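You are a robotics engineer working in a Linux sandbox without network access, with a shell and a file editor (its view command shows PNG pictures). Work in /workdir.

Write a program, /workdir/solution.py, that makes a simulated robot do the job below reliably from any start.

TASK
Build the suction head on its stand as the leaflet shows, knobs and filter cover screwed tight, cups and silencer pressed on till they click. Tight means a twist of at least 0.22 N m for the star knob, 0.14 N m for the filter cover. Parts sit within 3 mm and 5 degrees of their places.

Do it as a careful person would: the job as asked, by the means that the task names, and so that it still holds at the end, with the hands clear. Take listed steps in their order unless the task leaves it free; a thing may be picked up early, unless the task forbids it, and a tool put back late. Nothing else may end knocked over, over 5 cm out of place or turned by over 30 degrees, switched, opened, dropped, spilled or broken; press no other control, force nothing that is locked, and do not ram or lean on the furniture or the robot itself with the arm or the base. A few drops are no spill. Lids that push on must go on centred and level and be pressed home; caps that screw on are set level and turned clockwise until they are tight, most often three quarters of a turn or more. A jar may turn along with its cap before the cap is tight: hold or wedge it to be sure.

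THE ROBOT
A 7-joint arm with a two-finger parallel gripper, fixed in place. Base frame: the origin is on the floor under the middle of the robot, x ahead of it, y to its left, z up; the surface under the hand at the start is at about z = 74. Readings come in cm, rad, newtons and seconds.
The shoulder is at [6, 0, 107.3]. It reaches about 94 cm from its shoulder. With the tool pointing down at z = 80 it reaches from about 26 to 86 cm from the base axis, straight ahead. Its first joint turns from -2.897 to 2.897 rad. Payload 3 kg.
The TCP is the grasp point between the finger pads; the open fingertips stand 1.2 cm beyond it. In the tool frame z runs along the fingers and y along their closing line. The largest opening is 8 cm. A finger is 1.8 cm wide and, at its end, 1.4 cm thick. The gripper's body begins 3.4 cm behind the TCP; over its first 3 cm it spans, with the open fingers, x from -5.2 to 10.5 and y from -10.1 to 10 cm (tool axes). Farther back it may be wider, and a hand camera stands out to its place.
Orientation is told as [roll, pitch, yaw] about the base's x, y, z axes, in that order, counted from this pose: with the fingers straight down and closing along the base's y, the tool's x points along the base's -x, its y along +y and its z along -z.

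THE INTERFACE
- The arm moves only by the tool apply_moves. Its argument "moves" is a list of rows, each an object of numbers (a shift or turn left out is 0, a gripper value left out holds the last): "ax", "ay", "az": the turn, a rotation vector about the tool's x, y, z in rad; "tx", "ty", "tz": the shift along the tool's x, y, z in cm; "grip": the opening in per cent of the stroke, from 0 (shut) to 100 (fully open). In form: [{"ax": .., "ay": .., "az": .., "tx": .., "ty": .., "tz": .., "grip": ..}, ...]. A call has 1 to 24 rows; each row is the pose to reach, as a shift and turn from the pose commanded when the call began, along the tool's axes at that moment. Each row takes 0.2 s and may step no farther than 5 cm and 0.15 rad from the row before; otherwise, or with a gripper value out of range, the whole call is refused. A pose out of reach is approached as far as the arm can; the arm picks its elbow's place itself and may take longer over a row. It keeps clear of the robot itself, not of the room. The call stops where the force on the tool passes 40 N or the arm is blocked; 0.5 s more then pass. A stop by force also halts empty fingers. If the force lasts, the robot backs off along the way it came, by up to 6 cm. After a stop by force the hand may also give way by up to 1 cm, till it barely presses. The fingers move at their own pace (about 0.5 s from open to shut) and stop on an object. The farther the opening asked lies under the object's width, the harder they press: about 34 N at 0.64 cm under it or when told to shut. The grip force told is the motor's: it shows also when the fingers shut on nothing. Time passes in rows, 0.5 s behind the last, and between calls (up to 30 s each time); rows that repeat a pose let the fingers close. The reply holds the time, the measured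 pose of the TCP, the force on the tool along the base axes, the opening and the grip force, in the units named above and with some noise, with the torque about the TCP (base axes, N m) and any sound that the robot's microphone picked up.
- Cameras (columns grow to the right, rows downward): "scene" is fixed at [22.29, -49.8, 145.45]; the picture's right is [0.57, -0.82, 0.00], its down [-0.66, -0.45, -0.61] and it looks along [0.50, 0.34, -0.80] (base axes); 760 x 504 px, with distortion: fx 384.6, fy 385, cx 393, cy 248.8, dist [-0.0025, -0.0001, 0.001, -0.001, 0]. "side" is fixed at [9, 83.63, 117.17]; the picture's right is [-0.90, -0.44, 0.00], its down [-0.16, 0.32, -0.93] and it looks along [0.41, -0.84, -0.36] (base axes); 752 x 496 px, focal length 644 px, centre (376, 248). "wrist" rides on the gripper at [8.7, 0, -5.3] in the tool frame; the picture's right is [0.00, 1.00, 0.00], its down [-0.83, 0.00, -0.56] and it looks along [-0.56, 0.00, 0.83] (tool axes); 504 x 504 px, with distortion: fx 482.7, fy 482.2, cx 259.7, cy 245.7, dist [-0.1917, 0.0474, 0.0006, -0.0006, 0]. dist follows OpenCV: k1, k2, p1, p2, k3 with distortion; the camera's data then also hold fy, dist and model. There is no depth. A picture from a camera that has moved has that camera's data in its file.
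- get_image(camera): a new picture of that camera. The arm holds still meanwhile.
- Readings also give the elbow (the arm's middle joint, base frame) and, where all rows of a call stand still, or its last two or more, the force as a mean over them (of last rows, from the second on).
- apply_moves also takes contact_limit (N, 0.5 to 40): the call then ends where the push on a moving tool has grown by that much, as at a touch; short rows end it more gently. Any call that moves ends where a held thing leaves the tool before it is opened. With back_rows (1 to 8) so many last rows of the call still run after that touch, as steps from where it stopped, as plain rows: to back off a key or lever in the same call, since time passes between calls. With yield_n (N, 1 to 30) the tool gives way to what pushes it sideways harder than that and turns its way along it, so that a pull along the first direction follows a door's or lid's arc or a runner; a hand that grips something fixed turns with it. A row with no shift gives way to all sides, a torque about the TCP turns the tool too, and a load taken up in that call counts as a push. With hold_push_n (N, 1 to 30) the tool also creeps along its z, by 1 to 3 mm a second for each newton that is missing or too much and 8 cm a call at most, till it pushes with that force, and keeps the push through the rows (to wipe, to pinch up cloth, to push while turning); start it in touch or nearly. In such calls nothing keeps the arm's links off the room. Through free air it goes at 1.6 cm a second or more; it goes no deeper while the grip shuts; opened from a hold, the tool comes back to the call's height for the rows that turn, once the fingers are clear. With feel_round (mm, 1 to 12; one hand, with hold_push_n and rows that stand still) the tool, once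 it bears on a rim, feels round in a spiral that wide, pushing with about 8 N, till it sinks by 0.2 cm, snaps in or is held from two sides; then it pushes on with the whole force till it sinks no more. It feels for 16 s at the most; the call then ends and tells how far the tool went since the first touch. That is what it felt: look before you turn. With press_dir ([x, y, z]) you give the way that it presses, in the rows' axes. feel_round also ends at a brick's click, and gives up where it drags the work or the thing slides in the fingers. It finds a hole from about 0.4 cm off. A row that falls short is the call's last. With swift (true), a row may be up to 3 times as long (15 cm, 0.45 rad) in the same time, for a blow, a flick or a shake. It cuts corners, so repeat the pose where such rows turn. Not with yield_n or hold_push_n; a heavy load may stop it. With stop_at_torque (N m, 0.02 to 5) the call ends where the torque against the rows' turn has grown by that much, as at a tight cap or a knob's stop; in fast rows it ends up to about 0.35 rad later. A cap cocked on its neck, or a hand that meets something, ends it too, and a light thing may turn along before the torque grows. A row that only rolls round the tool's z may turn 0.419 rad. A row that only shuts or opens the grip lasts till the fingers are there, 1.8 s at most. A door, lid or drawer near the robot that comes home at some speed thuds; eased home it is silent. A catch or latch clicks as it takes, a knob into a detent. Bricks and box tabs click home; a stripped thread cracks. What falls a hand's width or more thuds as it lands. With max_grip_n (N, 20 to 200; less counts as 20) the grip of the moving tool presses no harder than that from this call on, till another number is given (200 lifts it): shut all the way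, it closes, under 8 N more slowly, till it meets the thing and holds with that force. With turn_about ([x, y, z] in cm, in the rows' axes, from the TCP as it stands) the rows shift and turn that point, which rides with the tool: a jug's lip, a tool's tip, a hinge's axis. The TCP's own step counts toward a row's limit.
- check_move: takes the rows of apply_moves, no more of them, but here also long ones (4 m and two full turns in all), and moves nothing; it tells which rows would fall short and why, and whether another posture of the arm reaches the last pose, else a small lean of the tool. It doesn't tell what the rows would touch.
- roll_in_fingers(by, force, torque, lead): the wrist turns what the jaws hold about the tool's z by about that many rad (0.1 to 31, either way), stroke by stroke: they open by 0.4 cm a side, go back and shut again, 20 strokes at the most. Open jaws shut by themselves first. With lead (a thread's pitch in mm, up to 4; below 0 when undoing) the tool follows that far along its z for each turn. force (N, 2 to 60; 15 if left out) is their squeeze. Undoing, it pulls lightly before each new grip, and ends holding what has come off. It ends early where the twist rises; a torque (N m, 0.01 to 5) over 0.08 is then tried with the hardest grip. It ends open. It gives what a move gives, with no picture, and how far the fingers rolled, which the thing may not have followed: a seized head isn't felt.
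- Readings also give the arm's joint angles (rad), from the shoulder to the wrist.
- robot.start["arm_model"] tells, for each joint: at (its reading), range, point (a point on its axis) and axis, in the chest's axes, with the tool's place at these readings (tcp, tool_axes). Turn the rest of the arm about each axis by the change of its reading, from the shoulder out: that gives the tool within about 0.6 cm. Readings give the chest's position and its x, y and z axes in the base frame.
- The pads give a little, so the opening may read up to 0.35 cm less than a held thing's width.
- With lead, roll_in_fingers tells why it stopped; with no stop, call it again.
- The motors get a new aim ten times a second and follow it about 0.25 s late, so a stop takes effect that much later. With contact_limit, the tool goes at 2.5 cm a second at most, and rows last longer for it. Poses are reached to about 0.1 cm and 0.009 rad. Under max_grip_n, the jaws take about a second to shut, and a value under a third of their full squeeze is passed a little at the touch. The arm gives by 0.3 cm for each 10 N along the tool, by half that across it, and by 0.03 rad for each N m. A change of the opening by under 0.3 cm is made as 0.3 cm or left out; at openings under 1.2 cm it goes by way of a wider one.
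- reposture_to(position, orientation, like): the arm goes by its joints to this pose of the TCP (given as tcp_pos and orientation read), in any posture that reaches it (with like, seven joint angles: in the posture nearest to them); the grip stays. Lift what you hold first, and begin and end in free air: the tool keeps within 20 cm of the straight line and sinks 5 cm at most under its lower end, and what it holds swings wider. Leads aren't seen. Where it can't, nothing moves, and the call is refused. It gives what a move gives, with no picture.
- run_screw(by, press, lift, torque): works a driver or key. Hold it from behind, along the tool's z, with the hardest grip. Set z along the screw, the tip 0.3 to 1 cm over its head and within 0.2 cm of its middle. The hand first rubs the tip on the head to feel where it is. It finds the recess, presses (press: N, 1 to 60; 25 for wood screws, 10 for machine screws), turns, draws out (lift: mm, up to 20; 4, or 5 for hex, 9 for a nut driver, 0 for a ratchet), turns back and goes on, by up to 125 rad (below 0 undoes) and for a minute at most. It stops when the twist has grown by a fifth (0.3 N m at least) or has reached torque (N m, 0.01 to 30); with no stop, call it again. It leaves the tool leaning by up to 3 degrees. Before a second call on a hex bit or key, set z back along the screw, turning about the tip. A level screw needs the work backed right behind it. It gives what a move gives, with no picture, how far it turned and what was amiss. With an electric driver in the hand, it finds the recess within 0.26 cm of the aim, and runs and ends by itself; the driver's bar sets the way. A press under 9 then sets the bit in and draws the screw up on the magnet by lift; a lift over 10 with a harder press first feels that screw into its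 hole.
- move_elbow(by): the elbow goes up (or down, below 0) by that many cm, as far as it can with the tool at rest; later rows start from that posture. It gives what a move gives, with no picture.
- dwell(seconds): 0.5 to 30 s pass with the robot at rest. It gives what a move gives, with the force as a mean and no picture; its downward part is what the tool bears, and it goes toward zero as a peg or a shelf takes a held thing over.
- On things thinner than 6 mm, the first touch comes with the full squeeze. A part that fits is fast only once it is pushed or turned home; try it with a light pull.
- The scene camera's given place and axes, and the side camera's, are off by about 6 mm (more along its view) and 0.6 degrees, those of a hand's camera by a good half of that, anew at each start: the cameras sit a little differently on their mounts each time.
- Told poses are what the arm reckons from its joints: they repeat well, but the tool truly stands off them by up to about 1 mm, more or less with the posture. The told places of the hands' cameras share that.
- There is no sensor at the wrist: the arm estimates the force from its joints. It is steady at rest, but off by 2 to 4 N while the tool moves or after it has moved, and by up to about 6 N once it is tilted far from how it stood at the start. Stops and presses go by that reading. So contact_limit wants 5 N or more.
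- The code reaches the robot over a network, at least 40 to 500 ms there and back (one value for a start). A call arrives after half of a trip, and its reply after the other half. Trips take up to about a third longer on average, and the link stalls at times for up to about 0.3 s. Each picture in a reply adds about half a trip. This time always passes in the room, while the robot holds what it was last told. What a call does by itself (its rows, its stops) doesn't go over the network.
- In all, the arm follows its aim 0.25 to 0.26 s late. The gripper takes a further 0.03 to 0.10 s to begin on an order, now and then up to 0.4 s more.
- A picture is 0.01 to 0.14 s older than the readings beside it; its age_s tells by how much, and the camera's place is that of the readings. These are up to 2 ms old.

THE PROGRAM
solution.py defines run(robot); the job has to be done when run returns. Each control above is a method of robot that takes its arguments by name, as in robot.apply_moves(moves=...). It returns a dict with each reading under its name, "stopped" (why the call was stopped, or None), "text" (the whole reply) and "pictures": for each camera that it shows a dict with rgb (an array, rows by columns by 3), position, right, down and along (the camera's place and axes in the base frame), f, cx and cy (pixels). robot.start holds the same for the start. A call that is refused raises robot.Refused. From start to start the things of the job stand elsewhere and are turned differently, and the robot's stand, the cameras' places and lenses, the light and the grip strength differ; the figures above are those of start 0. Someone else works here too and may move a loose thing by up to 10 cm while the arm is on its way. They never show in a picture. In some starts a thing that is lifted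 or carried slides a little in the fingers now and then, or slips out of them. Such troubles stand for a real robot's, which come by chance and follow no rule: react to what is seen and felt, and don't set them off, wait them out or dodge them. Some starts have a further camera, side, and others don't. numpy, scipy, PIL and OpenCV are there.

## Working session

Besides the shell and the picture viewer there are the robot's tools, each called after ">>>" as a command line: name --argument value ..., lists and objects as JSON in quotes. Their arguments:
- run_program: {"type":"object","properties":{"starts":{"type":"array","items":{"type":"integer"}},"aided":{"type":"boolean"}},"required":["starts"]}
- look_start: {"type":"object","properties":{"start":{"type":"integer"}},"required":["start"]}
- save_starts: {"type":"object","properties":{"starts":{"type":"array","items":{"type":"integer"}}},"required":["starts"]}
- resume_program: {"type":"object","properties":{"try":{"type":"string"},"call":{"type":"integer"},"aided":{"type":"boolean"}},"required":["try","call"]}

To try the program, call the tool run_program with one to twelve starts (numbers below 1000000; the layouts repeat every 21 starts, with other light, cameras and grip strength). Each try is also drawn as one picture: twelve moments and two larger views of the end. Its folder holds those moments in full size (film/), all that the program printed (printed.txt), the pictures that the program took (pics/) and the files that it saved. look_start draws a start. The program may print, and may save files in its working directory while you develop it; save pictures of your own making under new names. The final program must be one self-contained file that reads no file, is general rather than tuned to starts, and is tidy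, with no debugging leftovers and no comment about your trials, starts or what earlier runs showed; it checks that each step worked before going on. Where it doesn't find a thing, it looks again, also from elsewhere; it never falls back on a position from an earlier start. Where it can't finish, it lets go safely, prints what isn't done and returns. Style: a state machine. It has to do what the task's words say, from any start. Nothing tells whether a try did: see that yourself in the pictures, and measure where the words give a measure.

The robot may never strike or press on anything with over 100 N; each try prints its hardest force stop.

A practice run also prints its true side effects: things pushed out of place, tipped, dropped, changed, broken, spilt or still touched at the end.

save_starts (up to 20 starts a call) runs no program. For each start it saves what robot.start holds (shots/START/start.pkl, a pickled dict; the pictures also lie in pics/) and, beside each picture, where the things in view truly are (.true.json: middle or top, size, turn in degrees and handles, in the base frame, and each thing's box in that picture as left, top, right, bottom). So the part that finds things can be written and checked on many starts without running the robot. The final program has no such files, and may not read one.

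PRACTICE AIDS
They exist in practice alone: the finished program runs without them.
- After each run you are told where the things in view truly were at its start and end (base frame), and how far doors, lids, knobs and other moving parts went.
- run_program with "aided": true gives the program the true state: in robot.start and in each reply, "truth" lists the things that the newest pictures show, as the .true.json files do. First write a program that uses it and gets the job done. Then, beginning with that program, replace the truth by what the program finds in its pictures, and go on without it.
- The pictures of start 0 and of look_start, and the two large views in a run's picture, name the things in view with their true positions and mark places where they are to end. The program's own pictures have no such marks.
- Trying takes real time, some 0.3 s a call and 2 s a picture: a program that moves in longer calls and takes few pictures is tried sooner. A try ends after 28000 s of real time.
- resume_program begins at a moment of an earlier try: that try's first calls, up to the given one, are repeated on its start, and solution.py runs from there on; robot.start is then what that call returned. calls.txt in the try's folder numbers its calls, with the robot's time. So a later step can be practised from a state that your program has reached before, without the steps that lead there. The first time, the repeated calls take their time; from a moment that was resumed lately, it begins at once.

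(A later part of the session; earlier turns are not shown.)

View /workdir/runs/019_start3/film.png

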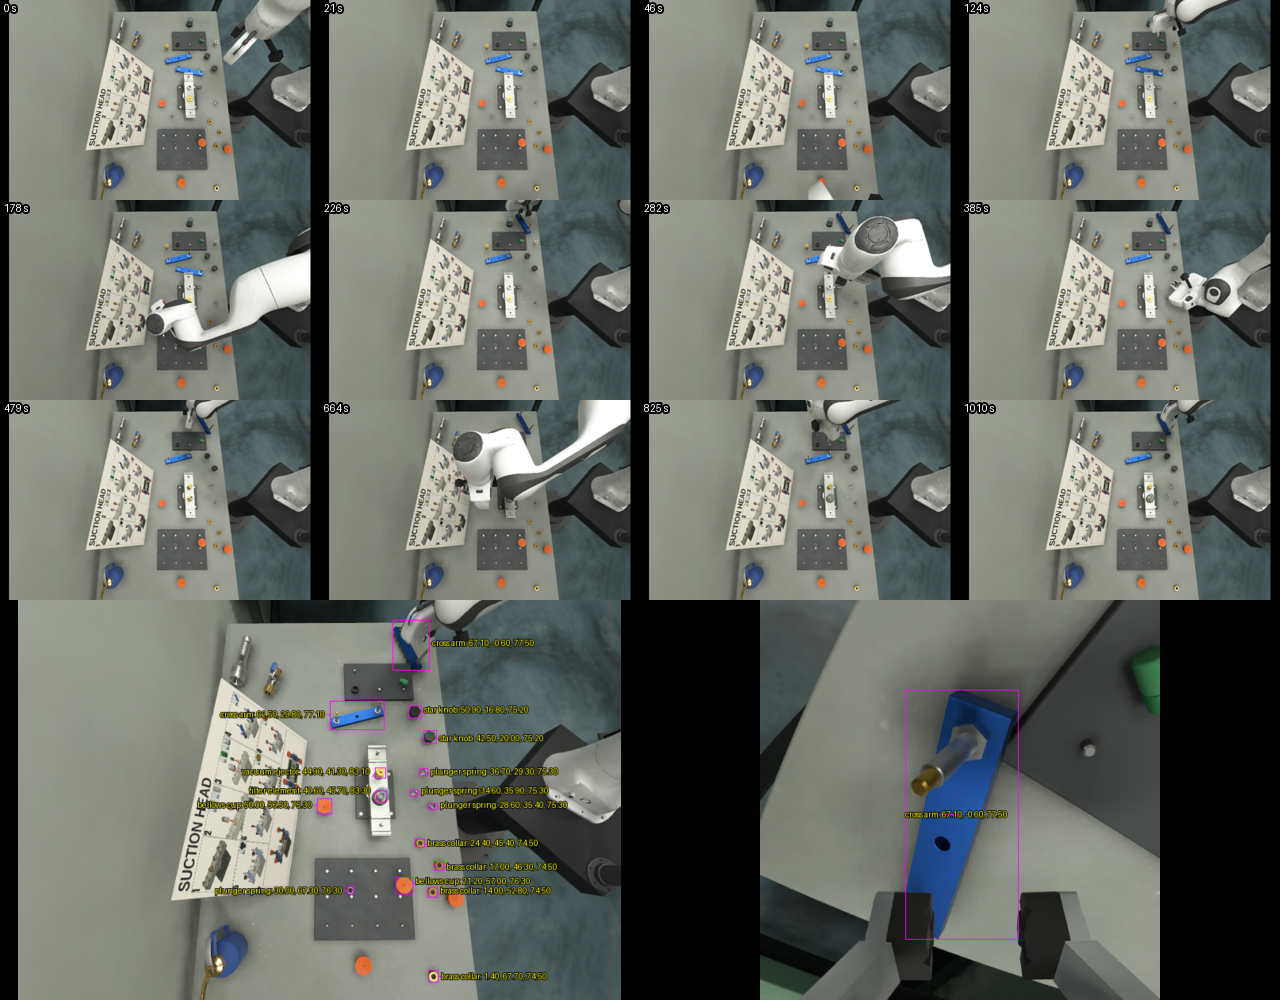

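```bash
cd /workdir && wc -l src/*.py && cat src/a_base.py src/b_kin.py src/c_models.py
```

```text
   289 src/a_base.py
    64 src/b_kin.py
   199 src/c_models.py
   252 src/d_vision.py
   377 src/d_vision2.py
    90 src/e_arm.py
   415 src/f_plan.py
   489 src/g_job.py
  2175 total
import collections
import copy
import functools
import itertools
from dataclasses import dataclass

import cv2
import numpy as np
from scipy import ndimage
from scipy.spatial.transform import Rotation

UP = np.array([0.0, 0.0, 1.0])
TOOL_DOWN = np.diag([-1.0, 1.0, -1.0])


# ---------------------------------------------------------------- geometry

def first(pair):
    return pair[0]


def unit(v):
    v = np.asarray(v, float)
    return v / (np.linalg.norm(v, axis=-1, keepdims=True) + 1e-12)


def turn(rotvec):
    return cv2.Rodrigues(np.array(rotvec, float))[0]


def turn_z(angle):
    return turn([0.0, 0.0, angle])


def rotvec_of(R):
    return Rotation.from_matrix(R).as_rotvec()


def heading(angle):
    return np.array([np.cos(angle), np.sin(angle), 0.0])


def bearing(v):
    return np.arctan2(v[1], v[0])


def wrap(angle, period=2 * np.pi):
    return (angle + period / 2) % period - period / 2


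def angle_between(a, b):
    return np.arccos(np.clip(unit(a) @ unit(b), -1.0, 1.0))


def turn_onto(a, b):
    """The shortest rotation that takes direction a to direction b."""
    axis = np.cross(a, b)
    if np.linalg.norm(axis) < 1e-6:
        axis = np.cross(a, np.eye(3)[np.argmin(np.abs(a))])
    return turn(unit(axis) * angle_between(a, b))


class Pose:
    """A rigid transform: rotation R and position p."""

    def __init__(self, R=None, p=(0.0, 0.0, 0.0)):
        self.R = np.eye(3) if R is None else np.array(R, float)
        self.p = np.array(p, float)

    def __matmul__(self, other):
        return Pose(self.R @ other.R, self.R @ other.p + self.p)

    def __call__(self, points):
        return np.asarray(points, float) @ self.R.T + self.p

    @property
    def inv(self):
        return Pose(self.R.T, -self.R.T @ self.p)

    @property
    def axis(self):
        return self.R[:, 2]

    def shifted(self, shift):
        return Pose(self.R, self.p + shift)

    def nudged(self, x):
        """Shifted by x[:3] and turned about its own origin by x[3:], both in the outer frame."""
        return Pose(turn(x[3:6]) @ self.R, self.p + x[:3])

    def back(self, distance):
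        return self.shifted(-distance * self.axis)

    def turned_about(self, point, R):
        return Pose(R @ self.R, R @ (self.p - point) + point)


# ---------------------------------------------------------------- solids

class Lathe:
    """A solid of revolution about a vertical line through (x, y); section is its (radius, height) outline."""

    CELL = 0.02
    RIM = 1.0

    def __init__(self, section, x=0.0, y=0.0, outlined=True):
        self.section = np.array(section, float)
        self.centre = np.array([x, y, 0.0])
        self.outlined = outlined
        self.radius = self.section[:, 0].max()
        self.low, self.high = self.section[:, 1].min(), self.section[:, 1].max()
        self.corner = np.array([-self.radius - self.RIM, self.low - self.RIM])
        size = np.array([2 * self.radius, self.high - self.low]) + 2 * self.RIM
        solid = np.zeros((size[::-1] / self.CELL).astype(int) + 1, np.uint8)
        for side in (1, -1):
            outline = (self.section * [side, 1] - self.corner) / self.CELL
            cv2.fillPoly(solid, [np.round(outline).astype(np.int32)], 1)
        outside = cv2.distanceTransform(1 - solid, cv2.DIST_L2, 5)
        self.field = (outside - cv2.distanceTransform(solid, cv2.DIST_L2, 5)) * self.CELL

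    def distance(self, points):
        r = np.hypot(points[..., 0] - self.centre[0], points[..., 1] - self.centre[1])
        h = points[..., 2]
        r_in = np.minimum(r, self.radius + self.RIM - self.CELL)
        h_in = np.clip(h, self.low - self.RIM, self.high + self.RIM - self.CELL)
        column = ((r_in - self.corner[0]) / self.CELL + 0.5).astype(int)
        row = ((h_in - self.corner[1]) / self.CELL + 0.5).astype(int)
        return self.field[row, column] + np.hypot(r - r_in, h - h_in)

    def ring(self, r, h, count):
        a = np.arange(count) * 2 * np.pi / count
        return np.stack([r * np.cos(a), r * np.sin(a), np.full(count, h)], 1) + self.centre

    def edges(self, eye):
        """Points and tangents of the rims and of the flanks as seen from eye."""
        points, tangents = [], []
        eye = eye - self.centre
        for r, h in self.section:
            if r > 0.01:
                ring = self.ring(r, h, 12 + 6 * int(r * 3.1))
                points.append(ring)
                tangents.append(unit(np.roll(ring, -1, 0) - np.roll(ring, 1, 0)))
        for (r0, h0), (r1, h1) in zip(self.section, self.section[1:]):
            if h1 - h0 > 0.17 and min(r0, r1) > 0.01:
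                touch = (r0 + (r1 - r0) / (h1 - h0) * (eye[2] - h0)) / (np.hypot(*eye[:2]) + 1e-9)
                for side in (1, -1):
                    out = heading(bearing(eye) + side * np.arccos(np.clip(touch, -1, 1)))
                    line = segment(self.centre + r0 * out + h0 * UP, self.centre + r1 * out + h1 * UP)
                    points.append(line[0])
                    tangents.append(line[1] * (abs(touch) < 1))
        return np.vstack(points), np.vstack(tangents)

    def hulls(self):
        """Convex pieces whose union is the outer form."""
        return [np.vstack([self.ring(r0, h0, 20), self.ring(r1, h1, 20)])
                for (r0, h0), (r1, h1) in zip(self.section, self.section[1:]) if h1 > h0]

    def skin(self, step):
        rings = []
        for a, b in zip(self.section, self.section[1:]):
            for r, h in np.linspace(a, b, int(np.linalg.norm(b - a) / step) + 1, endpoint=False):
                rings.append(self.ring(r, h, int(2 * np.pi * r / step) + 1))
        return np.vstack(rings)


class Star(Lathe):
    """A disc with six lobes."""

    def swell(self, points):
        return 1 + 0.085 * np.cos(6 * np.arctan2(points[..., 1:2], points[..., :1])) * np.array([1, 1, 0])

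    def distance(self, points):
        return super().distance(points / self.swell(points))

    def ring(self, r, h, count):
        points = super().ring(r, h, count)
        return points * self.swell(points)

    def edges(self, eye):
        rims = [self.ring(self.radius, h, 60) for h in (self.low, self.high)]
        return np.vstack(rims), np.vstack([unit(np.roll(rim, -1, 0) - np.roll(rim, 1, 0)) for rim in rims])


class Box:
    """A box along the axes, from corner low to corner high."""

    def __init__(self, low, high, outlined=True):
        self.centre = (np.array(low, float) + high) / 2
        self.half = np.abs(np.array(high, float) - low) / 2
        self.outlined = outlined
        self.corners = self.centre + self.half * np.array(list(itertools.product((-1, 1), repeat=3)))
        lines = [segment(self.corners[i], self.corners[i | bit], 0.4)
                 for i in range(8) for bit in (1, 2, 4) if not i & bit]
        self.lines = tuple(np.vstack(part) for part in zip(*lines))

    def distance(self, points):
        over = [np.abs(points[..., i] - self.centre[i]) - self.half[i] for i in range(3)]
        return np.sqrt(sum(np.maximum(side, 0) ** 2 for side in over)) + np.minimum(np.max(over, axis=0), 0)

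    def edges(self, eye):
        return self.lines

    def hulls(self):
        return [self.corners]

    def skin(self, step):
        ticks = [np.linspace(-h, h, int(np.ceil(2 * h / step)) + 1) for h in self.half]
        grid = np.stack(np.meshgrid(*ticks, indexing="ij"), -1).reshape(-1, 3)
        return grid[(np.abs(grid) > self.half - 1e-6).any(1)] + self.centre


def segment(a, b, step=0.2):
    """Points along a straight line, and its direction at each."""
    a, b = np.array(a, float), np.array(b, float)
    count = max(int(np.linalg.norm(b - a) / step + 0.37), 1)
    return a + np.outer((np.arange(count) + 0.5) / count, b - a), np.tile(unit(b - a), (count, 1))


def rod(r, low, high, x=0.0, y=0.0, bore=0.0, outlined=True):
    section = [(bore, low), (r, low), (r, high), (bore, high), (bore, low)]
    return Lathe(section, x, y, outlined)


class Shape:
    """A union of solids."""

    SIGHT = np.geomspace(0.06, 14.0, 44)

    def __init__(self, *solids):
        self.solids = solids
        self.round = all(type(solid) is Lathe and not solid.centre.any() for solid in solids)
        self.corners = np.vstack(self.hulls())
        self.middle = (self.corners.min(0) + self.corners.max(0)) / 2
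        self.half = self.corners.max(0) - self.middle
        self.radius = np.linalg.norm(self.corners - self.middle, axis=1).max()

    def distance(self, points):
        return np.min([solid.distance(points) for solid in self.solids], axis=0)

    def nearest(self, points, reach):
        """The distance of the nearest of points, or reach if that is less."""
        for i in (2, 0, 1):
            points = points[np.abs(points[:, i] - self.middle[i]) < self.half[i] + reach]
        return self.distance(points).min(initial=reach) if len(points) else reach

    def hidden(self, points, eye):
        ways = unit(eye - points)
        passing = np.linalg.norm(np.cross(self.middle - points, ways), axis=1) < self.radius
        if passing.any():
            sight = points[passing, None] + ways[passing, None] * self.SIGHT[:, None]
            passing[passing] = self.distance(sight).min(1) < -0.03
        return passing

    def seen_from(self, eye, method):
        """A method's point sets for an eye that is rounded, so that they can be kept for the next time."""
        R = turn_z(bearing(eye)) if self.round else np.eye(3)
        eye = (eye - self.middle) @ R
        step = 2.0 ** np.floor(np.log2(np.linalg.norm(eye) / 16))
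        return [points @ R.T for points in method(*(np.round(eye / step) * step + self.middle))]

    def edges(self, eye):
        """Points and tangents of the edges that can be seen from eye."""
        return self.seen_from(eye, self.find_edges)

    def probes(self, eye):
        """Points that lie just inside the outline as seen from eye, and points just outside it."""
        return self.seen_from(eye, self.find_probes)

    @functools.lru_cache(8000)
    def find_edges(self, *eye):
        found = [solid.edges(np.array(eye)) for solid in self.solids if solid.outlined]
        points, tangents = (np.vstack(part) for part in zip(*found))
        seen = tangents.any(1) & ~self.hidden(points, np.array(eye))
        return points[seen], tangents[seen]

    @functools.lru_cache(8000)
    def find_probes(self, *eye):
        points, tangents = self.find_edges(*eye)
        aside = 0.25 * unit(np.cross(tangents, eye - points))
        points = np.vstack([points + aside, points - aside])
        least = self.distance(points[:, None] + unit(eye - points)[:, None] * np.linspace(-4, 4, 60)[:, None]).min(1)
        return [chosen[::len(chosen) // 60 + 1] for chosen in (points[least < -0.08], points[least > 0.17])]

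    def hulls(self):
        return [hull for solid in self.solids for hull in solid.hulls()]

    def skin(self):
        return np.vstack([solid.skin(max(0.4, self.radius / 30)) for solid in self.solids])
# ---------------------------------------------------------------- arm model

def tool_axes(yaw, lean=0.0):
    """Tool axes with the camera facing along yaw; a positive lean lifts the camera and tips the fingers toward it."""
    return turn_z(yaw) @ turn([0.0, lean, 0.0]) @ TOOL_DOWN


def yaw_and_lean(R):
    yaw = bearing(np.cross(R[:, 1], UP))
    return yaw, np.arctan2(-R[:, 2] @ heading(yaw), -R[2, 2])


class Kinematics:
    """Forward and inverse kinematics for many poses at once."""

    MARGIN = 0.04

    def __init__(self, start):
        model = start["arm_model"]
        chest = Pose(np.array(start["chest axes"]).T, start["chest position"])
        self.at = np.array(model["at"])
        self.low, self.high = np.array(model["range"]).T
        self.points = chest(model["point"])
        self.axes = unit(np.array(model["axis"]) @ chest.R.T)
        self.tool = chest @ Pose(Rotation.from_matrix(np.array(model["tool_axes"]).T).as_matrix(), model["tcp"])
        self.shoulder = self.points[0]
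        self.cross = np.cross(np.eye(3), self.axes[:, None])

    def forward(self, q):
        """Tool axes and position, and each joint's point and axis."""
        R, p = np.tile(np.eye(3), (len(q), 1, 1)), np.zeros((len(q), 3))
        points, axes = [], []
        for angle, point, axis, K in zip((q - self.at).T, self.points, self.axes, self.cross):
            points.append(R @ point + p)
            axes.append(R @ axis)
            R = R @ (np.eye(3) + np.sin(angle)[:, None, None] * K + (1 - np.cos(angle))[:, None, None] * (K @ K))
            p = points[-1] - R @ point
        return R @ self.tool.R, R @ self.tool.p + p, np.stack(points, 1), np.stack(axes, 1)

    def easy_posture(self, R, p):
        """Elbow up, the arm in one upright plane with the tool."""
        q = np.tile([0.0, 0.3, 0.0, 1.9, 0.0, 0.9, 0.0], (len(p), 1))
        wrist = p - 20.0 * R[:, :, 2] - self.shoulder
        q[:, 0] = np.arctan2(wrist[:, 1], wrist[:, 0])
        yaw = np.arctan2(-R[:, 0, 1], R[:, 1, 1])
        middle = (self.low[6] + self.high[6]) / 2
        q[:, 6] = wrap(q[:, 0] - yaw - middle) + middle
        return q

    def solve(self, R, p, seed=None, steps=40):
        """Joint angles for these tool poses, and which of them are reached."""
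        q = self.easy_posture(R, p) if seed is None else np.array(seed, float)
        for _ in range(steps):
            R_now, p_now, points, axes = self.forward(q)
            error = np.hstack([(p - p_now) / 30.0, Rotation.from_matrix(R @ R_now.transpose(0, 2, 1)).as_rotvec()])
            if np.abs(error).max() < 1e-4:
                break
            J = np.concatenate([np.cross(axes, p_now[:, None] - points) / 30.0, axes], 2)
            room = np.minimum(q - self.low, self.high - q) - self.MARGIN
            free = J * np.clip((room - 0.06) / 0.3, 0.03, 1.0)[:, :, None]
            step = free @ np.linalg.solve(J.transpose(0, 2, 1) @ free + 1e-3 * np.eye(6), error[:, :, None])
            step = step[:, :, 0] / np.maximum(np.abs(step).max(1) / 0.4, 1.0)
            q = np.clip(q + step, self.low + self.MARGIN, self.high - self.MARGIN)
        return q, np.abs(error).max(1) < 2e-3
# ---------------------------------------------------------------- the things of the job

TABLE_HEIGHT = 74.0
TALLEST = 30.0
STUDS = (-9.5, 9.5)
PLUNGERS = (-6.5, 6.5)
PORT, SPIGOT = -3.5, 2.5
BEAM_TOP = 7.0
BOARD_TOP = 1.0

STAND = Shape(
    Box((-5.5, -7.0, 0.0), (5.5, 7.0, BOARD_TOP)),
    rod(2.6, 0.9, 4.0, outlined=False),
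    rod(3.2, 3.7, 4.6, outlined=False),
    *[rod(0.62, 0.9, 1.55, x, y, outlined=False) for x in (-4.2, 4.2) for y in (-5.7, 5.7)],
    Box((-2.4, -12.2, 4.5), (2.4, 12.2, BEAM_TOP)),
    *[Box((-2.4, y + side * 1.72, 6.6), (2.4, y + side * 2.3, 7.67)) for y in STUDS for side in (-1, 1)],
    *[rod(0.4, 6.6, 9.32, 0.0, y) for y in STUDS],
    rod(1.2, 6.6, 8.67, 0.0, PORT, bore=0.78),
    rod(1.5, 6.6, 7.79, 0.0, SPIGOT),
    rod(0.5, 7.4, 9.1, 0.0, SPIGOT))
TRAYS = (
    Shape(Box((-12.65, -10.0, 0.0), (12.65, 10.0, BOARD_TOP)),
          *[rod(r, 0.9, 1.7, x, y) for x in (-9.5, -3.15, 3.2, 9.55) for y, r in ((6.6, 0.32), (-0.3, 0.47), (-6.7, 0.47))]),
    Shape(Box((-10.65, -6.5, 0.0), (10.65, 6.5, BOARD_TOP)), rod(1.15, 0.9, 2.0, 7.55, 3.35, bore=0.75),
          *[rod(0.4, 0.9, 1.7, x, y) for x, y in ((7.6, -3.5), (0.1, 3.3), (-7.45, 3.3), (-7.45, -3.55))]))
LEAFLET = Shape(Box((0.0, -21.15, 0.0), (0.1, 21.15, 30.9)))
LEAFLET_LEAN = turn([0.0, np.pi / 6, 0.0])


@dataclass(eq=False)
class Kind:
    """A kind of part. Its frame has the origin in the middle of its foot and z up, as it sits in the finished head."""

    name: str
    shape: Shape
    tint: str
    tilts: tuple                # degrees from upright at which it rests on a table
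    band: tuple                 # the heights between which the pads may take it
    hold: float                 # the best height for the TCP
    width: float
    give: float = 0.45          # how much narrower it may read in the grip
    tinted: Shape = None        # the portion that has the tint, if not all of it
    posts: tuple = (0.0,)       # the places along x at which it can be taken
    period: float = 0.0         # the turn after which it looks the same; 0 if it is round
    two_way: bool = False       # either end may point up
    propped: tuple = ()         # tilts at which it can lean on a board's edge

    def fills(self, opening):
        return self.width - self.give < opening < self.width + 0.2


def turned(*section):
    return Shape(Lathe(section))


BAR = Box((-8.2, -1.5, 0.0), (8.2, 1.5, 1.0))
PLUNGER = [(0, 0.9), (0.95, 0.9), (0.95, 1.55), (0.5, 1.55), (0.5, 5.2), (0.38, 5.2), (0.38, 6.15), (0, 6.15)]
EJECTOR = Kind("ejector", turned((0, 0), (0.7, 0), (0.7, 1.55), (1.1, 1.55), (1.1, 3.35), (0.4, 3.35), (0.4, 4.17), (0, 4.17)),
               "golden", (0, 90), (1.55, 3.35), 3.15, 2.2, propped=(70, 110))
FILTER = Kind("filter element", Shape(rod(1.0, 0, 3.0, bore=0.55)), "pale", (0, 90), (0.0, 3.0), 2.2, 2.0, two_way=True, propped=(68,))
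SILENCER = Kind("silencer", turned((0.45, 0), (0.86, 0), (0.86, 0.85), (0.9, 0.85), (0.9, 2.35), (0, 2.35), (0, 1.0), (0.45, 1.0), (0.45, 0)),
                "green", (0, 90, 180), (0.0, 2.35), 1.9, 1.8, propped=(62, 118))
COVER = Kind("filter cover", turned((1.55, 0), (2.0, 0), (2.0, 1.15), (1.84, 1.15), (1.84, 4.25), (0, 4.25), (0, 4.0), (1.55, 4.0), (1.55, 0)),
             "smoky", (0, 93, 180), (1.2, 4.25), 3.4, 3.9, give=0.6, tinted=Shape(rod(1.84, 2.0, 4.25)))
ARM = Kind("cross arm", Shape(BAR, rod(0.5, 1.0, 1.01), *[Lathe(PLUNGER, x) for x in PLUNGERS]),
           "blue", (0, 100), (1.8, 5.2), 4.3, 1.0, tinted=Shape(BAR), posts=PLUNGERS, period=np.pi)
KNOB = Kind("star knob", Shape(rod(0.88, 0, 1.6), Star([(0, 1.6), (1.63, 1.6), (1.63, 2.45), (0, 2.45)])),
            "dark", (0, 65, 180), (1.6, 2.45), 2.6, 3.55, give=0.85, period=np.pi / 3)
SPRING = Kind("spring", turned((0.6, 0), *[(0.73, h) for h in np.linspace(0, 2.6, 17)], (0.6, 2.6), (0.6, 0)),
              "wiry", (0, 90), (0.0, 2.6), 2.1, 1.5, tinted=Shape(rod(0.8, 0, 2.6)), two_way=True, propped=(65,))
COLLAR = Kind("collar", Shape(rod(1.07, 0, 1.0, bore=0.6)), "golden", (0, 90), (0.0, 1.0), 1.35, 2.15, two_way=True, propped=(45,))
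CUP = Kind("cup", turned((0, 0), (0.8, 0), (0.8, 1.0), (1.79, 1.5), (1.05, 2.0), (2.0, 2.68), (0.3, 2.68), (0.3, 2.3), (0, 2.3)),
           "orange", (0, 60, 180), (1.3, 2.7), 2.5, 4.0, give=2.0)


class Thing:
    """A shape at a pose."""

    def __init__(self, shape, pose):
        self.shape, self.pose = shape, pose

    @property
    def middle(self):
        return self.pose(self.shape.middle)

    def at(self, pose):
        moved = copy.copy(self)
        moved.pose = pose
        return moved

    def shifted(self, shift):
        return self.at(self.pose.shifted(shift))

    def placed(self, frame):
        """This thing, given in a frame, in the frame's surroundings."""
        return self.at(frame @ self.pose)

    def distance(self, points):
        return self.shape.distance(self.pose.inv(points))

    def hides(self, points, eye):
        return self.shape.hidden(self.pose.inv(points), self.pose.inv(eye))

    def edges(self, eye):
        points, tangents = self.shape.edges(self.pose.inv(eye))
        return self.pose(points), tangents @ self.pose.R.T

    def skin(self):
        return self.pose(self.shape.skin)

    def off_board(self, points):
        """How far points lie outside the board that this tray or stand has for a foot, as seen from above."""
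        over = np.abs(self.pose.inv(points)) - self.shape.solids[0].half
        return np.maximum(over[..., 0], over[..., 1])


class Part(Thing):
    """One of the parts to be fitted."""

    def __init__(self, kind, pose):
        super().__init__(kind.shape, pose)
        self.kind = kind

    @property
    def tilt(self):
        tilt = angle_between(self.pose.axis, UP)
        return min(tilt, np.pi - tilt) if self.kind.two_way else tilt

    @property
    def standing(self):
        return abs(self.pose.axis[2]) > 0.99

    def flipped(self):
        return self.at(self.pose @ Pose().turned_about(self.shape.middle, turn([np.pi, 0.0, 0.0])))

    def probes(self, eye):
        return [self.pose(points) for points in (self.kind.tinted or self.shape).probes(self.pose.inv(eye))]


@dataclass(eq=False)
class Seat:
    """The place of a part on the stand, or on the part in another seat."""

    kind: Kind
    carrier: object             # the seat of the part that carries it, or None for the stand
    x: float
    y: float
    entry: float                # the height of its foot where it begins to go on,
    rest: float                 # where it rests when let go,
    home: float                 # and where it ends
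    twist: float = 0.0          # N m that it has to be screwed to
    clicks: bool = False
    part: Part = None
    turned: float = 0.0         # rad that the part has been screwed on so far
    done: bool = False

    @property
    def fastened(self):
        return bool(self.twist) or self.clicks


def seats_in_order():
    """The leaflet's steps."""
    ejector = Seat(EJECTOR, None, 0.0, PORT, 8.67, 7.05, 7.05)
    arms = [Seat(ARM, None, 0.0, y, 9.32, BEAM_TOP, BEAM_TOP) for y in STUDS]
    plungers = list(itertools.product(arms, PLUNGERS))
    return [ejector,
            Seat(FILTER, None, 0.0, SPIGOT, 9.1, 7.8, 7.8),
            Seat(COVER, None, 0.0, SPIGOT, 10.8, 7.43, BEAM_TOP, twist=0.14),
            Seat(SILENCER, ejector, 0.0, 0.0, 4.17, 3.6, 3.35, clicks=True),
            *arms,
            *[Seat(KNOB, None, 0.0, y, 9.32, 8.92, 8.0, twist=0.22) for y in STUDS],
            *[Seat(SPRING, arm, x, 0.0, 6.15, 1.57, 1.57) for arm, x in plungers],
            *[Seat(COLLAR, arm, x, 0.0, 6.15, 4.2, 4.2) for arm, x in plungers],
            *[Seat(CUP, arm, x, 0.0, 6.15, 5.45, 5.2, clicks=True) for arm, x in plungers]]


# ---------------------------------------------------------------- the hand

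FULL_OPENING = 8.0
FINGERTIP = 1.2
LENS = np.array([8.7, 0.0, -5.3])
SIGHT_LINE = unit([-0.56, 0.0, 0.83])
HAND_BODY = Shape(
    Box((-2.4, -10.4, -7.0), (2.4, 10.4, -3.1)),
    Box((-3.4, -10.6, -16.0), (3.4, 10.6, -5.5)),
    Box((-4.8, -4.8, -21.0), (4.8, 4.8, -9.8)),
    Box((-5.5, -2.0, -9.0), (0.0, 2.0, -4.2)),
    Box((7.2, -1.9, -8.8), (11.3, 1.9, -4.6)),
    Box((0.0, -1.0, -11.0), (8.0, 1.0, -6.6)))


@functools.lru_cache(200)
def fingers(opening):
    """The two fingers at that opening, in the tool frame."""
    steps = ((0.9, 1.4, -0.8, FINGERTIP), (1.0, 2.0, -1.9, -0.8), (1.1, 2.7, -3.6, -1.9))
    return Shape(*[Box((-half, side * opening / 2, back), (half, side * (opening / 2 + thick), front))
                   for side in (-1, 1) for half, thick, back, front in steps])
```

```bash
cd /workdir && cat src/d_vision.py
```

```text
# ---------------------------------------------------------------- pictures

LEAST_LIKENESS = 0.4
COLOURS = {  # the range of hue, and that of saturation
    "blue": (205, 232, 0.42, 2.0), "orange": (3, 29, 0.5, 2.0), "golden": (33, 63, 0.24, 2.0),
    "green": (95, 170, 0.27, 2.0), "smoky": (175, 228, 0.075, 0.42)}


def within(x, low, high, soft):
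    """1 where x lies between low and high, falling to 0 over soft."""
    return np.clip(np.minimum(x - low, high - x) / soft + 0.5, 0.0, 1.0)


def sample(image, uv, method=cv2.INTER_LINEAR):
    """The image at pixels uv, an array of any shape by 2."""
    flat = uv.reshape(-1, 2).astype(np.float32)
    padded = np.resize(flat, (-(-len(flat) // 256) or 1, 256, 2))
    values = cv2.remap(image, padded, None, method)
    return values.reshape(-1, *image.shape[2:])[:len(flat)].reshape(*uv.shape[:-1], *image.shape[2:])


def lattice(reach, step):
    """Offsets in a plane within reach of the origin, the nearest first."""
    ticks = np.arange(-int(reach / step), int(reach / step) + 1) * step
    offsets = np.stack(np.meshgrid(ticks, ticks), -1).reshape(-1, 2)
    lengths = np.linalg.norm(offsets, axis=1)
    return offsets[np.argsort(lengths, kind="stable")[:(lengths <= reach).sum()]]


class Photo:
    """A picture's pixels and what is worked out from them; white is the colour of the bare table."""

    def __init__(self, rgb, white):
        self.rgb = np.asarray(rgb, np.uint8)
        self.white = np.float32(np.median(self.rgb, (0, 1)) if white is None else white)

    @functools.lru_cache(4)
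    def hsv(self):
        return cv2.split(cv2.cvtColor(cv2.GaussianBlur(self.rgb / self.white, (0, 0), 0.7), cv2.COLOR_RGB2HSV))

    @functools.lru_cache(10)
    def slopes(self):
        tone = np.sqrt(self.rgb / self.white + 0.03) * 256
        return cv2.Scharr(tone, -1, 1, 0) / 32, cv2.Scharr(tone, -1, 0, 1) / 32

    @functools.lru_cache(16)
    def grain(self):
        """Cosine and sine of twice the edges' direction, scaled from 0 on plain ground to 1 on a clear edge."""
        du, dv = self.slopes()
        mean = np.full((1, 3), 1 / 3)
        x, y = (cv2.GaussianBlur(cv2.transform(image, mean), (0, 0), 0.7) for image in (du * du - dv * dv, 2 * du * dv))
        scale = cv2.magnitude(x, y) + 12.0
        return cv2.merge([x / scale, y / scale])

    @functools.lru_cache(50)
    def busy(self):
        return cv2.GaussianBlur(cv2.magnitude(*cv2.split(self.grain())), (0, 0), 1.0)

    @functools.lru_cache(50)
    def bare(self):
        """A mask of the wide stretches of plain grey."""
        plain = ((self.busy() < 0.45) & (self.hsv()[1] < 0.13)).astype(np.uint8)
        plain = cv2.morphologyEx(plain, cv2.MORPH_OPEN, np.ones((9, 9)))
        _, labels, stats, _ = cv2.connectedComponentsWithStats(plain)
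        return plain & (stats[:, 4] > 6000)[labels]

    @functools.lru_cache(50)
    def tint(self, name):
        """How well each pixel suits a kind of surface, from 0 to 1."""
        hue, saturation, value = self.hsv()
        if name in COLOURS:
            low, high, least, most = COLOURS[name]
            return within(hue, low, high, 6) * within(saturation, least, most, min(0.6 * least, 0.15))
        grey = within(saturation, -1, 0.2, 0.1)
        if name == "dark":
            return grey * within(value, -1, 0.8, 0.45)
        if name == "pale":
            return grey * (0.15 + 0.85 * within(value / cv2.blur(value, (71, 71)), 1.15, 9, 0.2))
        detail = cv2.GaussianBlur(np.abs(value - cv2.GaussianBlur(value, (0, 0), 1.6)), (0, 0), 1.3)
        return grey * within(detail, 0.028, 9, 0.025)


class View:
    """A photo and the camera that took it."""

    def __init__(self, picture, mount=Pose(), white=None, hand=None):
        axes = np.stack([picture["right"], picture["down"], picture["along"]], 1)
        self.told = Pose(Rotation.from_matrix(axes).as_matrix(), picture["position"])
        self.pose = self.told @ mount
        self.focal = np.array([picture["f"], picture.get("fy", picture["f"])])
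        self.middle = np.array([picture["cx"], picture["cy"]])
        self.lens = np.array(picture.get("dist", np.zeros(5)), float)
        self.photo = Photo(picture["rgb"], white)
        self.open = cv2.erode(1 - self.cover([hand] if hand else []), np.ones((7, 7)), borderValue=0)

    def cover(self, things):
        """A mask of the pixels that the things take up."""
        mask = np.zeros(self.photo.rgb.shape[:2], np.uint8)
        for thing in things:
            for hull in thing.shape.hulls():
                cv2.fillConvexPoly(mask, cv2.convexHull(self.pixels(thing.pose(hull)).astype(np.int32)), 1)
        return mask

    def without(self, things):
        """The same view, blind to what lies on or behind the things."""
        rest = copy.copy(self)
        rest.open = self.open & cv2.erode(1 - self.cover(things), np.ones((5, 5)))
        return rest

    def traced(self, things):
        """A mask of the pixels on and next to the things' edges."""
        mask = np.zeros_like(self.open)
        for thing in things:
            points, tangents = thing.edges(self.pose.p)
            strokes = self.pixels(np.stack([points - 0.3 * tangents, points + 0.3 * tangents], 1))
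            cv2.polylines(mask, np.round(strokes).astype(np.int32), False, 1, 8)
        return mask

    def pixels(self, points):
        local = self.pose.inv(points)
        x, y = np.moveaxis(np.clip(local[..., :2] / np.maximum(local[..., 2:], 0.1), -1.5, 1.5), -1, 0)
        k1, k2, p1, p2, k3 = self.lens
        r2 = x * x + y * y
        gain = 1 + r2 * (k1 + r2 * (k2 + r2 * k3))
        bent = [x * gain + 2 * p1 * x * y + p2 * (r2 + 2 * x * x), y * gain + 2 * p2 * x * y + p1 * (r2 + 2 * y * y)]
        return np.stack(bent, -1) * self.focal + self.middle

    def shows(self, points, blockers=()):
        """Which points are in the picture, and behind neither the fingers nor the blockers."""
        seen = sample(self.open, self.pixels(points), cv2.INTER_NEAREST) > 0
        for blocker in blockers:
            if seen.any():
                seen[seen] = ~blocker.hides(points[seen], self.pose.p)
        return seen

    def point_at(self, uv, height):
        """Where the sight line through a pixel is at that height."""
        flat = cv2.undistortPoints((np.reshape(uv, (1, 1, 2)) - self.middle) / self.focal, np.eye(3), self.lens)
        ray = self.pose.R @ np.append(flat, 1.0)
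        return self.pose.p + ray * (height - self.pose.p[2]) / min(ray[2], -0.05)

    def outline(self, points, tangents):
        """The pixels of edge points, and the edges' normals in the picture."""
        uv = self.pixels(points)
        return uv, unit(self.pixels(points + 0.01 * tangents) - uv)[..., ::-1] * [1, -1]

    def agreement(self, uv, normals):
        """How well the picture's edges run along the given ones, from -1 to 1."""
        grain = sample(self.photo.grain(), uv)
        nu, nv = normals[..., 0], normals[..., 1]
        return grain[..., 0] * (nu * nu - nv * nv) + grain[..., 1] * 2 * nu * nv

    def best_shift(self, uv, normals, reach):
        """The shift in pixels, within reach, that lays these edges on the picture's."""
        shifts = lattice(reach, 1.5)
        few = slice(None, None, len(uv) // 200 + 1)
        return shifts[self.agreement(uv[few] + shifts[:, None], normals[few]).sum(1).argmax()]

    def nearest_edges(self, uv, normals, reach):
        """How many pixels along each normal the picture's edge lies, and how clear it is."""
        steps = np.arange(-reach - 0.5, reach + 0.51, 0.5)
        du, dv = (sample(slope, uv[:, None] + normals[:, None] * steps[:, None], cv2.INTER_CUBIC)
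                  for slope in self.photo.slopes())
        nu, nv = normals[:, 0, None, None], normals[:, 1, None, None]
        across, along = np.linalg.norm(du * nu + dv * nv, axis=2), np.linalg.norm(du * nv - dv * nu, axis=2)
        middle = across[:, 1:-1]
        peak = (middle >= across[:, :-2]) & (middle > across[:, 2:]) & (middle > np.maximum(2 * along[:, 1:-1], 3))
        merit = peak * np.sqrt(np.minimum(middle, 30)) * np.exp(-(steps[1:-1] / reach) ** 2)
        rows, best = np.arange(len(uv)), merit.argmax(1)
        a, b, c = (across[rows, best + i] for i in range(3))
        found = merit[rows, best] > 0
        return found * (steps[best + 1] + 0.25 * (a - c) / np.minimum(a - 2 * b + c, -1e-6)), found * np.minimum(b / 15, 1)

    def edge_gaps(self, thing, reach, blockers=()):
        """A thing's edge points; per point the picture's edge in pixels from it, its weight, and pixels per cm moved."""
        points, tangents = thing.edges(self.pose.p)
        seen = self.shows(points, blockers)
        points, (uv, normals) = points[seen], self.outline(points[seen], tangents[seen])
        shift, near = (self.best_shift(uv, normals, reach), 4) if reach > 6 else (np.zeros(2), reach)
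        gaps, clear = self.nearest_edges(uv + shift, normals, near)
        weights = clear / (1 + (4 * gaps / near) ** 2)
        rates = ((self.pixels(points[:, None] + 0.01 * np.eye(3)) - uv[:, None]) * normals[:, None]).sum(2) / 0.01
        return points, gaps + normals @ shift, weights / (1 + weights.sum() / 60), rates


def fit(thing, views, spread, reaches, blockers=(), frame=None):
    """The thing moved onto its edges in the views; spread is how far it may be off, in cm and rad in that frame."""
    frame = frame or Pose(p=thing.middle)
    basis, middle = np.kron(np.eye(2), frame.R), frame.p
    stiffness = basis @ np.diag(1 / np.square(spread)) @ basis.T
    x, moved = np.zeros(6), thing
    for reach in reaches:
        H, g = stiffness.copy(), -stiffness @ x
        for view in views:
            points, gaps, weights, rates = view.edge_gaps(moved, reach, blockers)
            J = np.hstack([rates, np.cross(points - middle - x[:3], rates)])
            H += J.T @ (weights[:, None] * J)
            g += J.T @ (weights * gaps)
        x += np.linalg.solve(H, g)
        moved = thing.at(thing.pose.turned_about(middle, turn(x[3:])).shifted(x[:3]))
    return moved


def calibrate(stand, views, height_spread):
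    """The stand, and the wrist camera's offset from its told place, that fit the stand's edges in all views."""
    stiffness = np.diag(1 / np.square([2.0, 2.0, height_spread, 1e-4, 1e-4, 0.1] + [0.3, 0.3, 0.6] + [0.007] * 3))
    x, moved = np.zeros(12), stand
    for reach in (40, 24, 16, 10, 8, 4, 3, 3, 2, 2, 1.5):
        H, g = stiffness.copy(), -stiffness @ x
        for view in views:
            points, gaps, weights, rates = view.edge_gaps(moved, reach)
            own = rates @ view.pose.R
            J = np.hstack([rates, np.cross(points - moved.pose.p, rates), -own, -np.cross(view.pose.inv(points), own)])
            H += J.T @ (weights[:, None] * J)
            g += J.T @ (weights * gaps)
        x += np.linalg.solve(H, g)
        moved, mount = stand.at(stand.pose.nudged(x[:6])), Pose().nudged(x[6:])
        for view in views:
            view.pose = view.told @ mount
    return moved, mount


def table_colour(stand, views):
    """The colour of the table round the stand."""
    ring = stand.pose([[x, y, 0.0] for x in range(-16, 17) for y in range(-20, 21) if abs(x) > 7])
    return np.median([np.median(sample(view.photo.rgb, view.pixels(ring[view.shows(ring)])), 0) for view in views], 0)


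def blobs(mask, least=4):
    """The middles of the mask's patches, largest first."""
    _, _, stats, middles = cv2.connectedComponentsWithStats(mask.astype(np.uint8))
    return [middles[i] for i in 1 + np.argsort(-stats[1:, 4]) if stats[i, 4] >= least]


def stand_guess(view):
    """The best match for the stand round any brass spot in the picture: (score, pose)."""
    hue, saturation, value = view.photo.hsv()
    points, tangents = STAND.edges(np.array([0.0, 0.0, 200.0]))
    top = points[:, 2] > BEAM_TOP - 0.2
    points, tangents = points[top] - [0.0, SPIGOT, 0.0], tangents[top]
    turns = np.array([turn_z(a) for a in np.arange(0, 2 * np.pi, 0.035)]).transpose(0, 2, 1)
    best = (0.0, Pose())
    for spot in blobs((hue > 30) & (hue < 65) & (saturation > 0.3) & (value > 0.4))[:60]:
        foot = view.point_at(spot, TABLE_HEIGHT + 8.0) - 8.0 * UP
        if 25 < np.hypot(*foot[:2]) < 90:
            uv, normals = view.outline(foot + points @ turns, tangents @ turns)
            for shift in itertools.product((-2, 0, 2), repeat=2):
                scores = view.agreement(uv + shift, normals).mean(1)
                if scores.max() > best[0]:
                    R = turns[scores.argmax()].T
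                    best = (scores.max(), Pose(R, view.point_at(spot + shift, TABLE_HEIGHT + 8.0) - R @ [0, SPIGOT, 8.0]))
    return best
```

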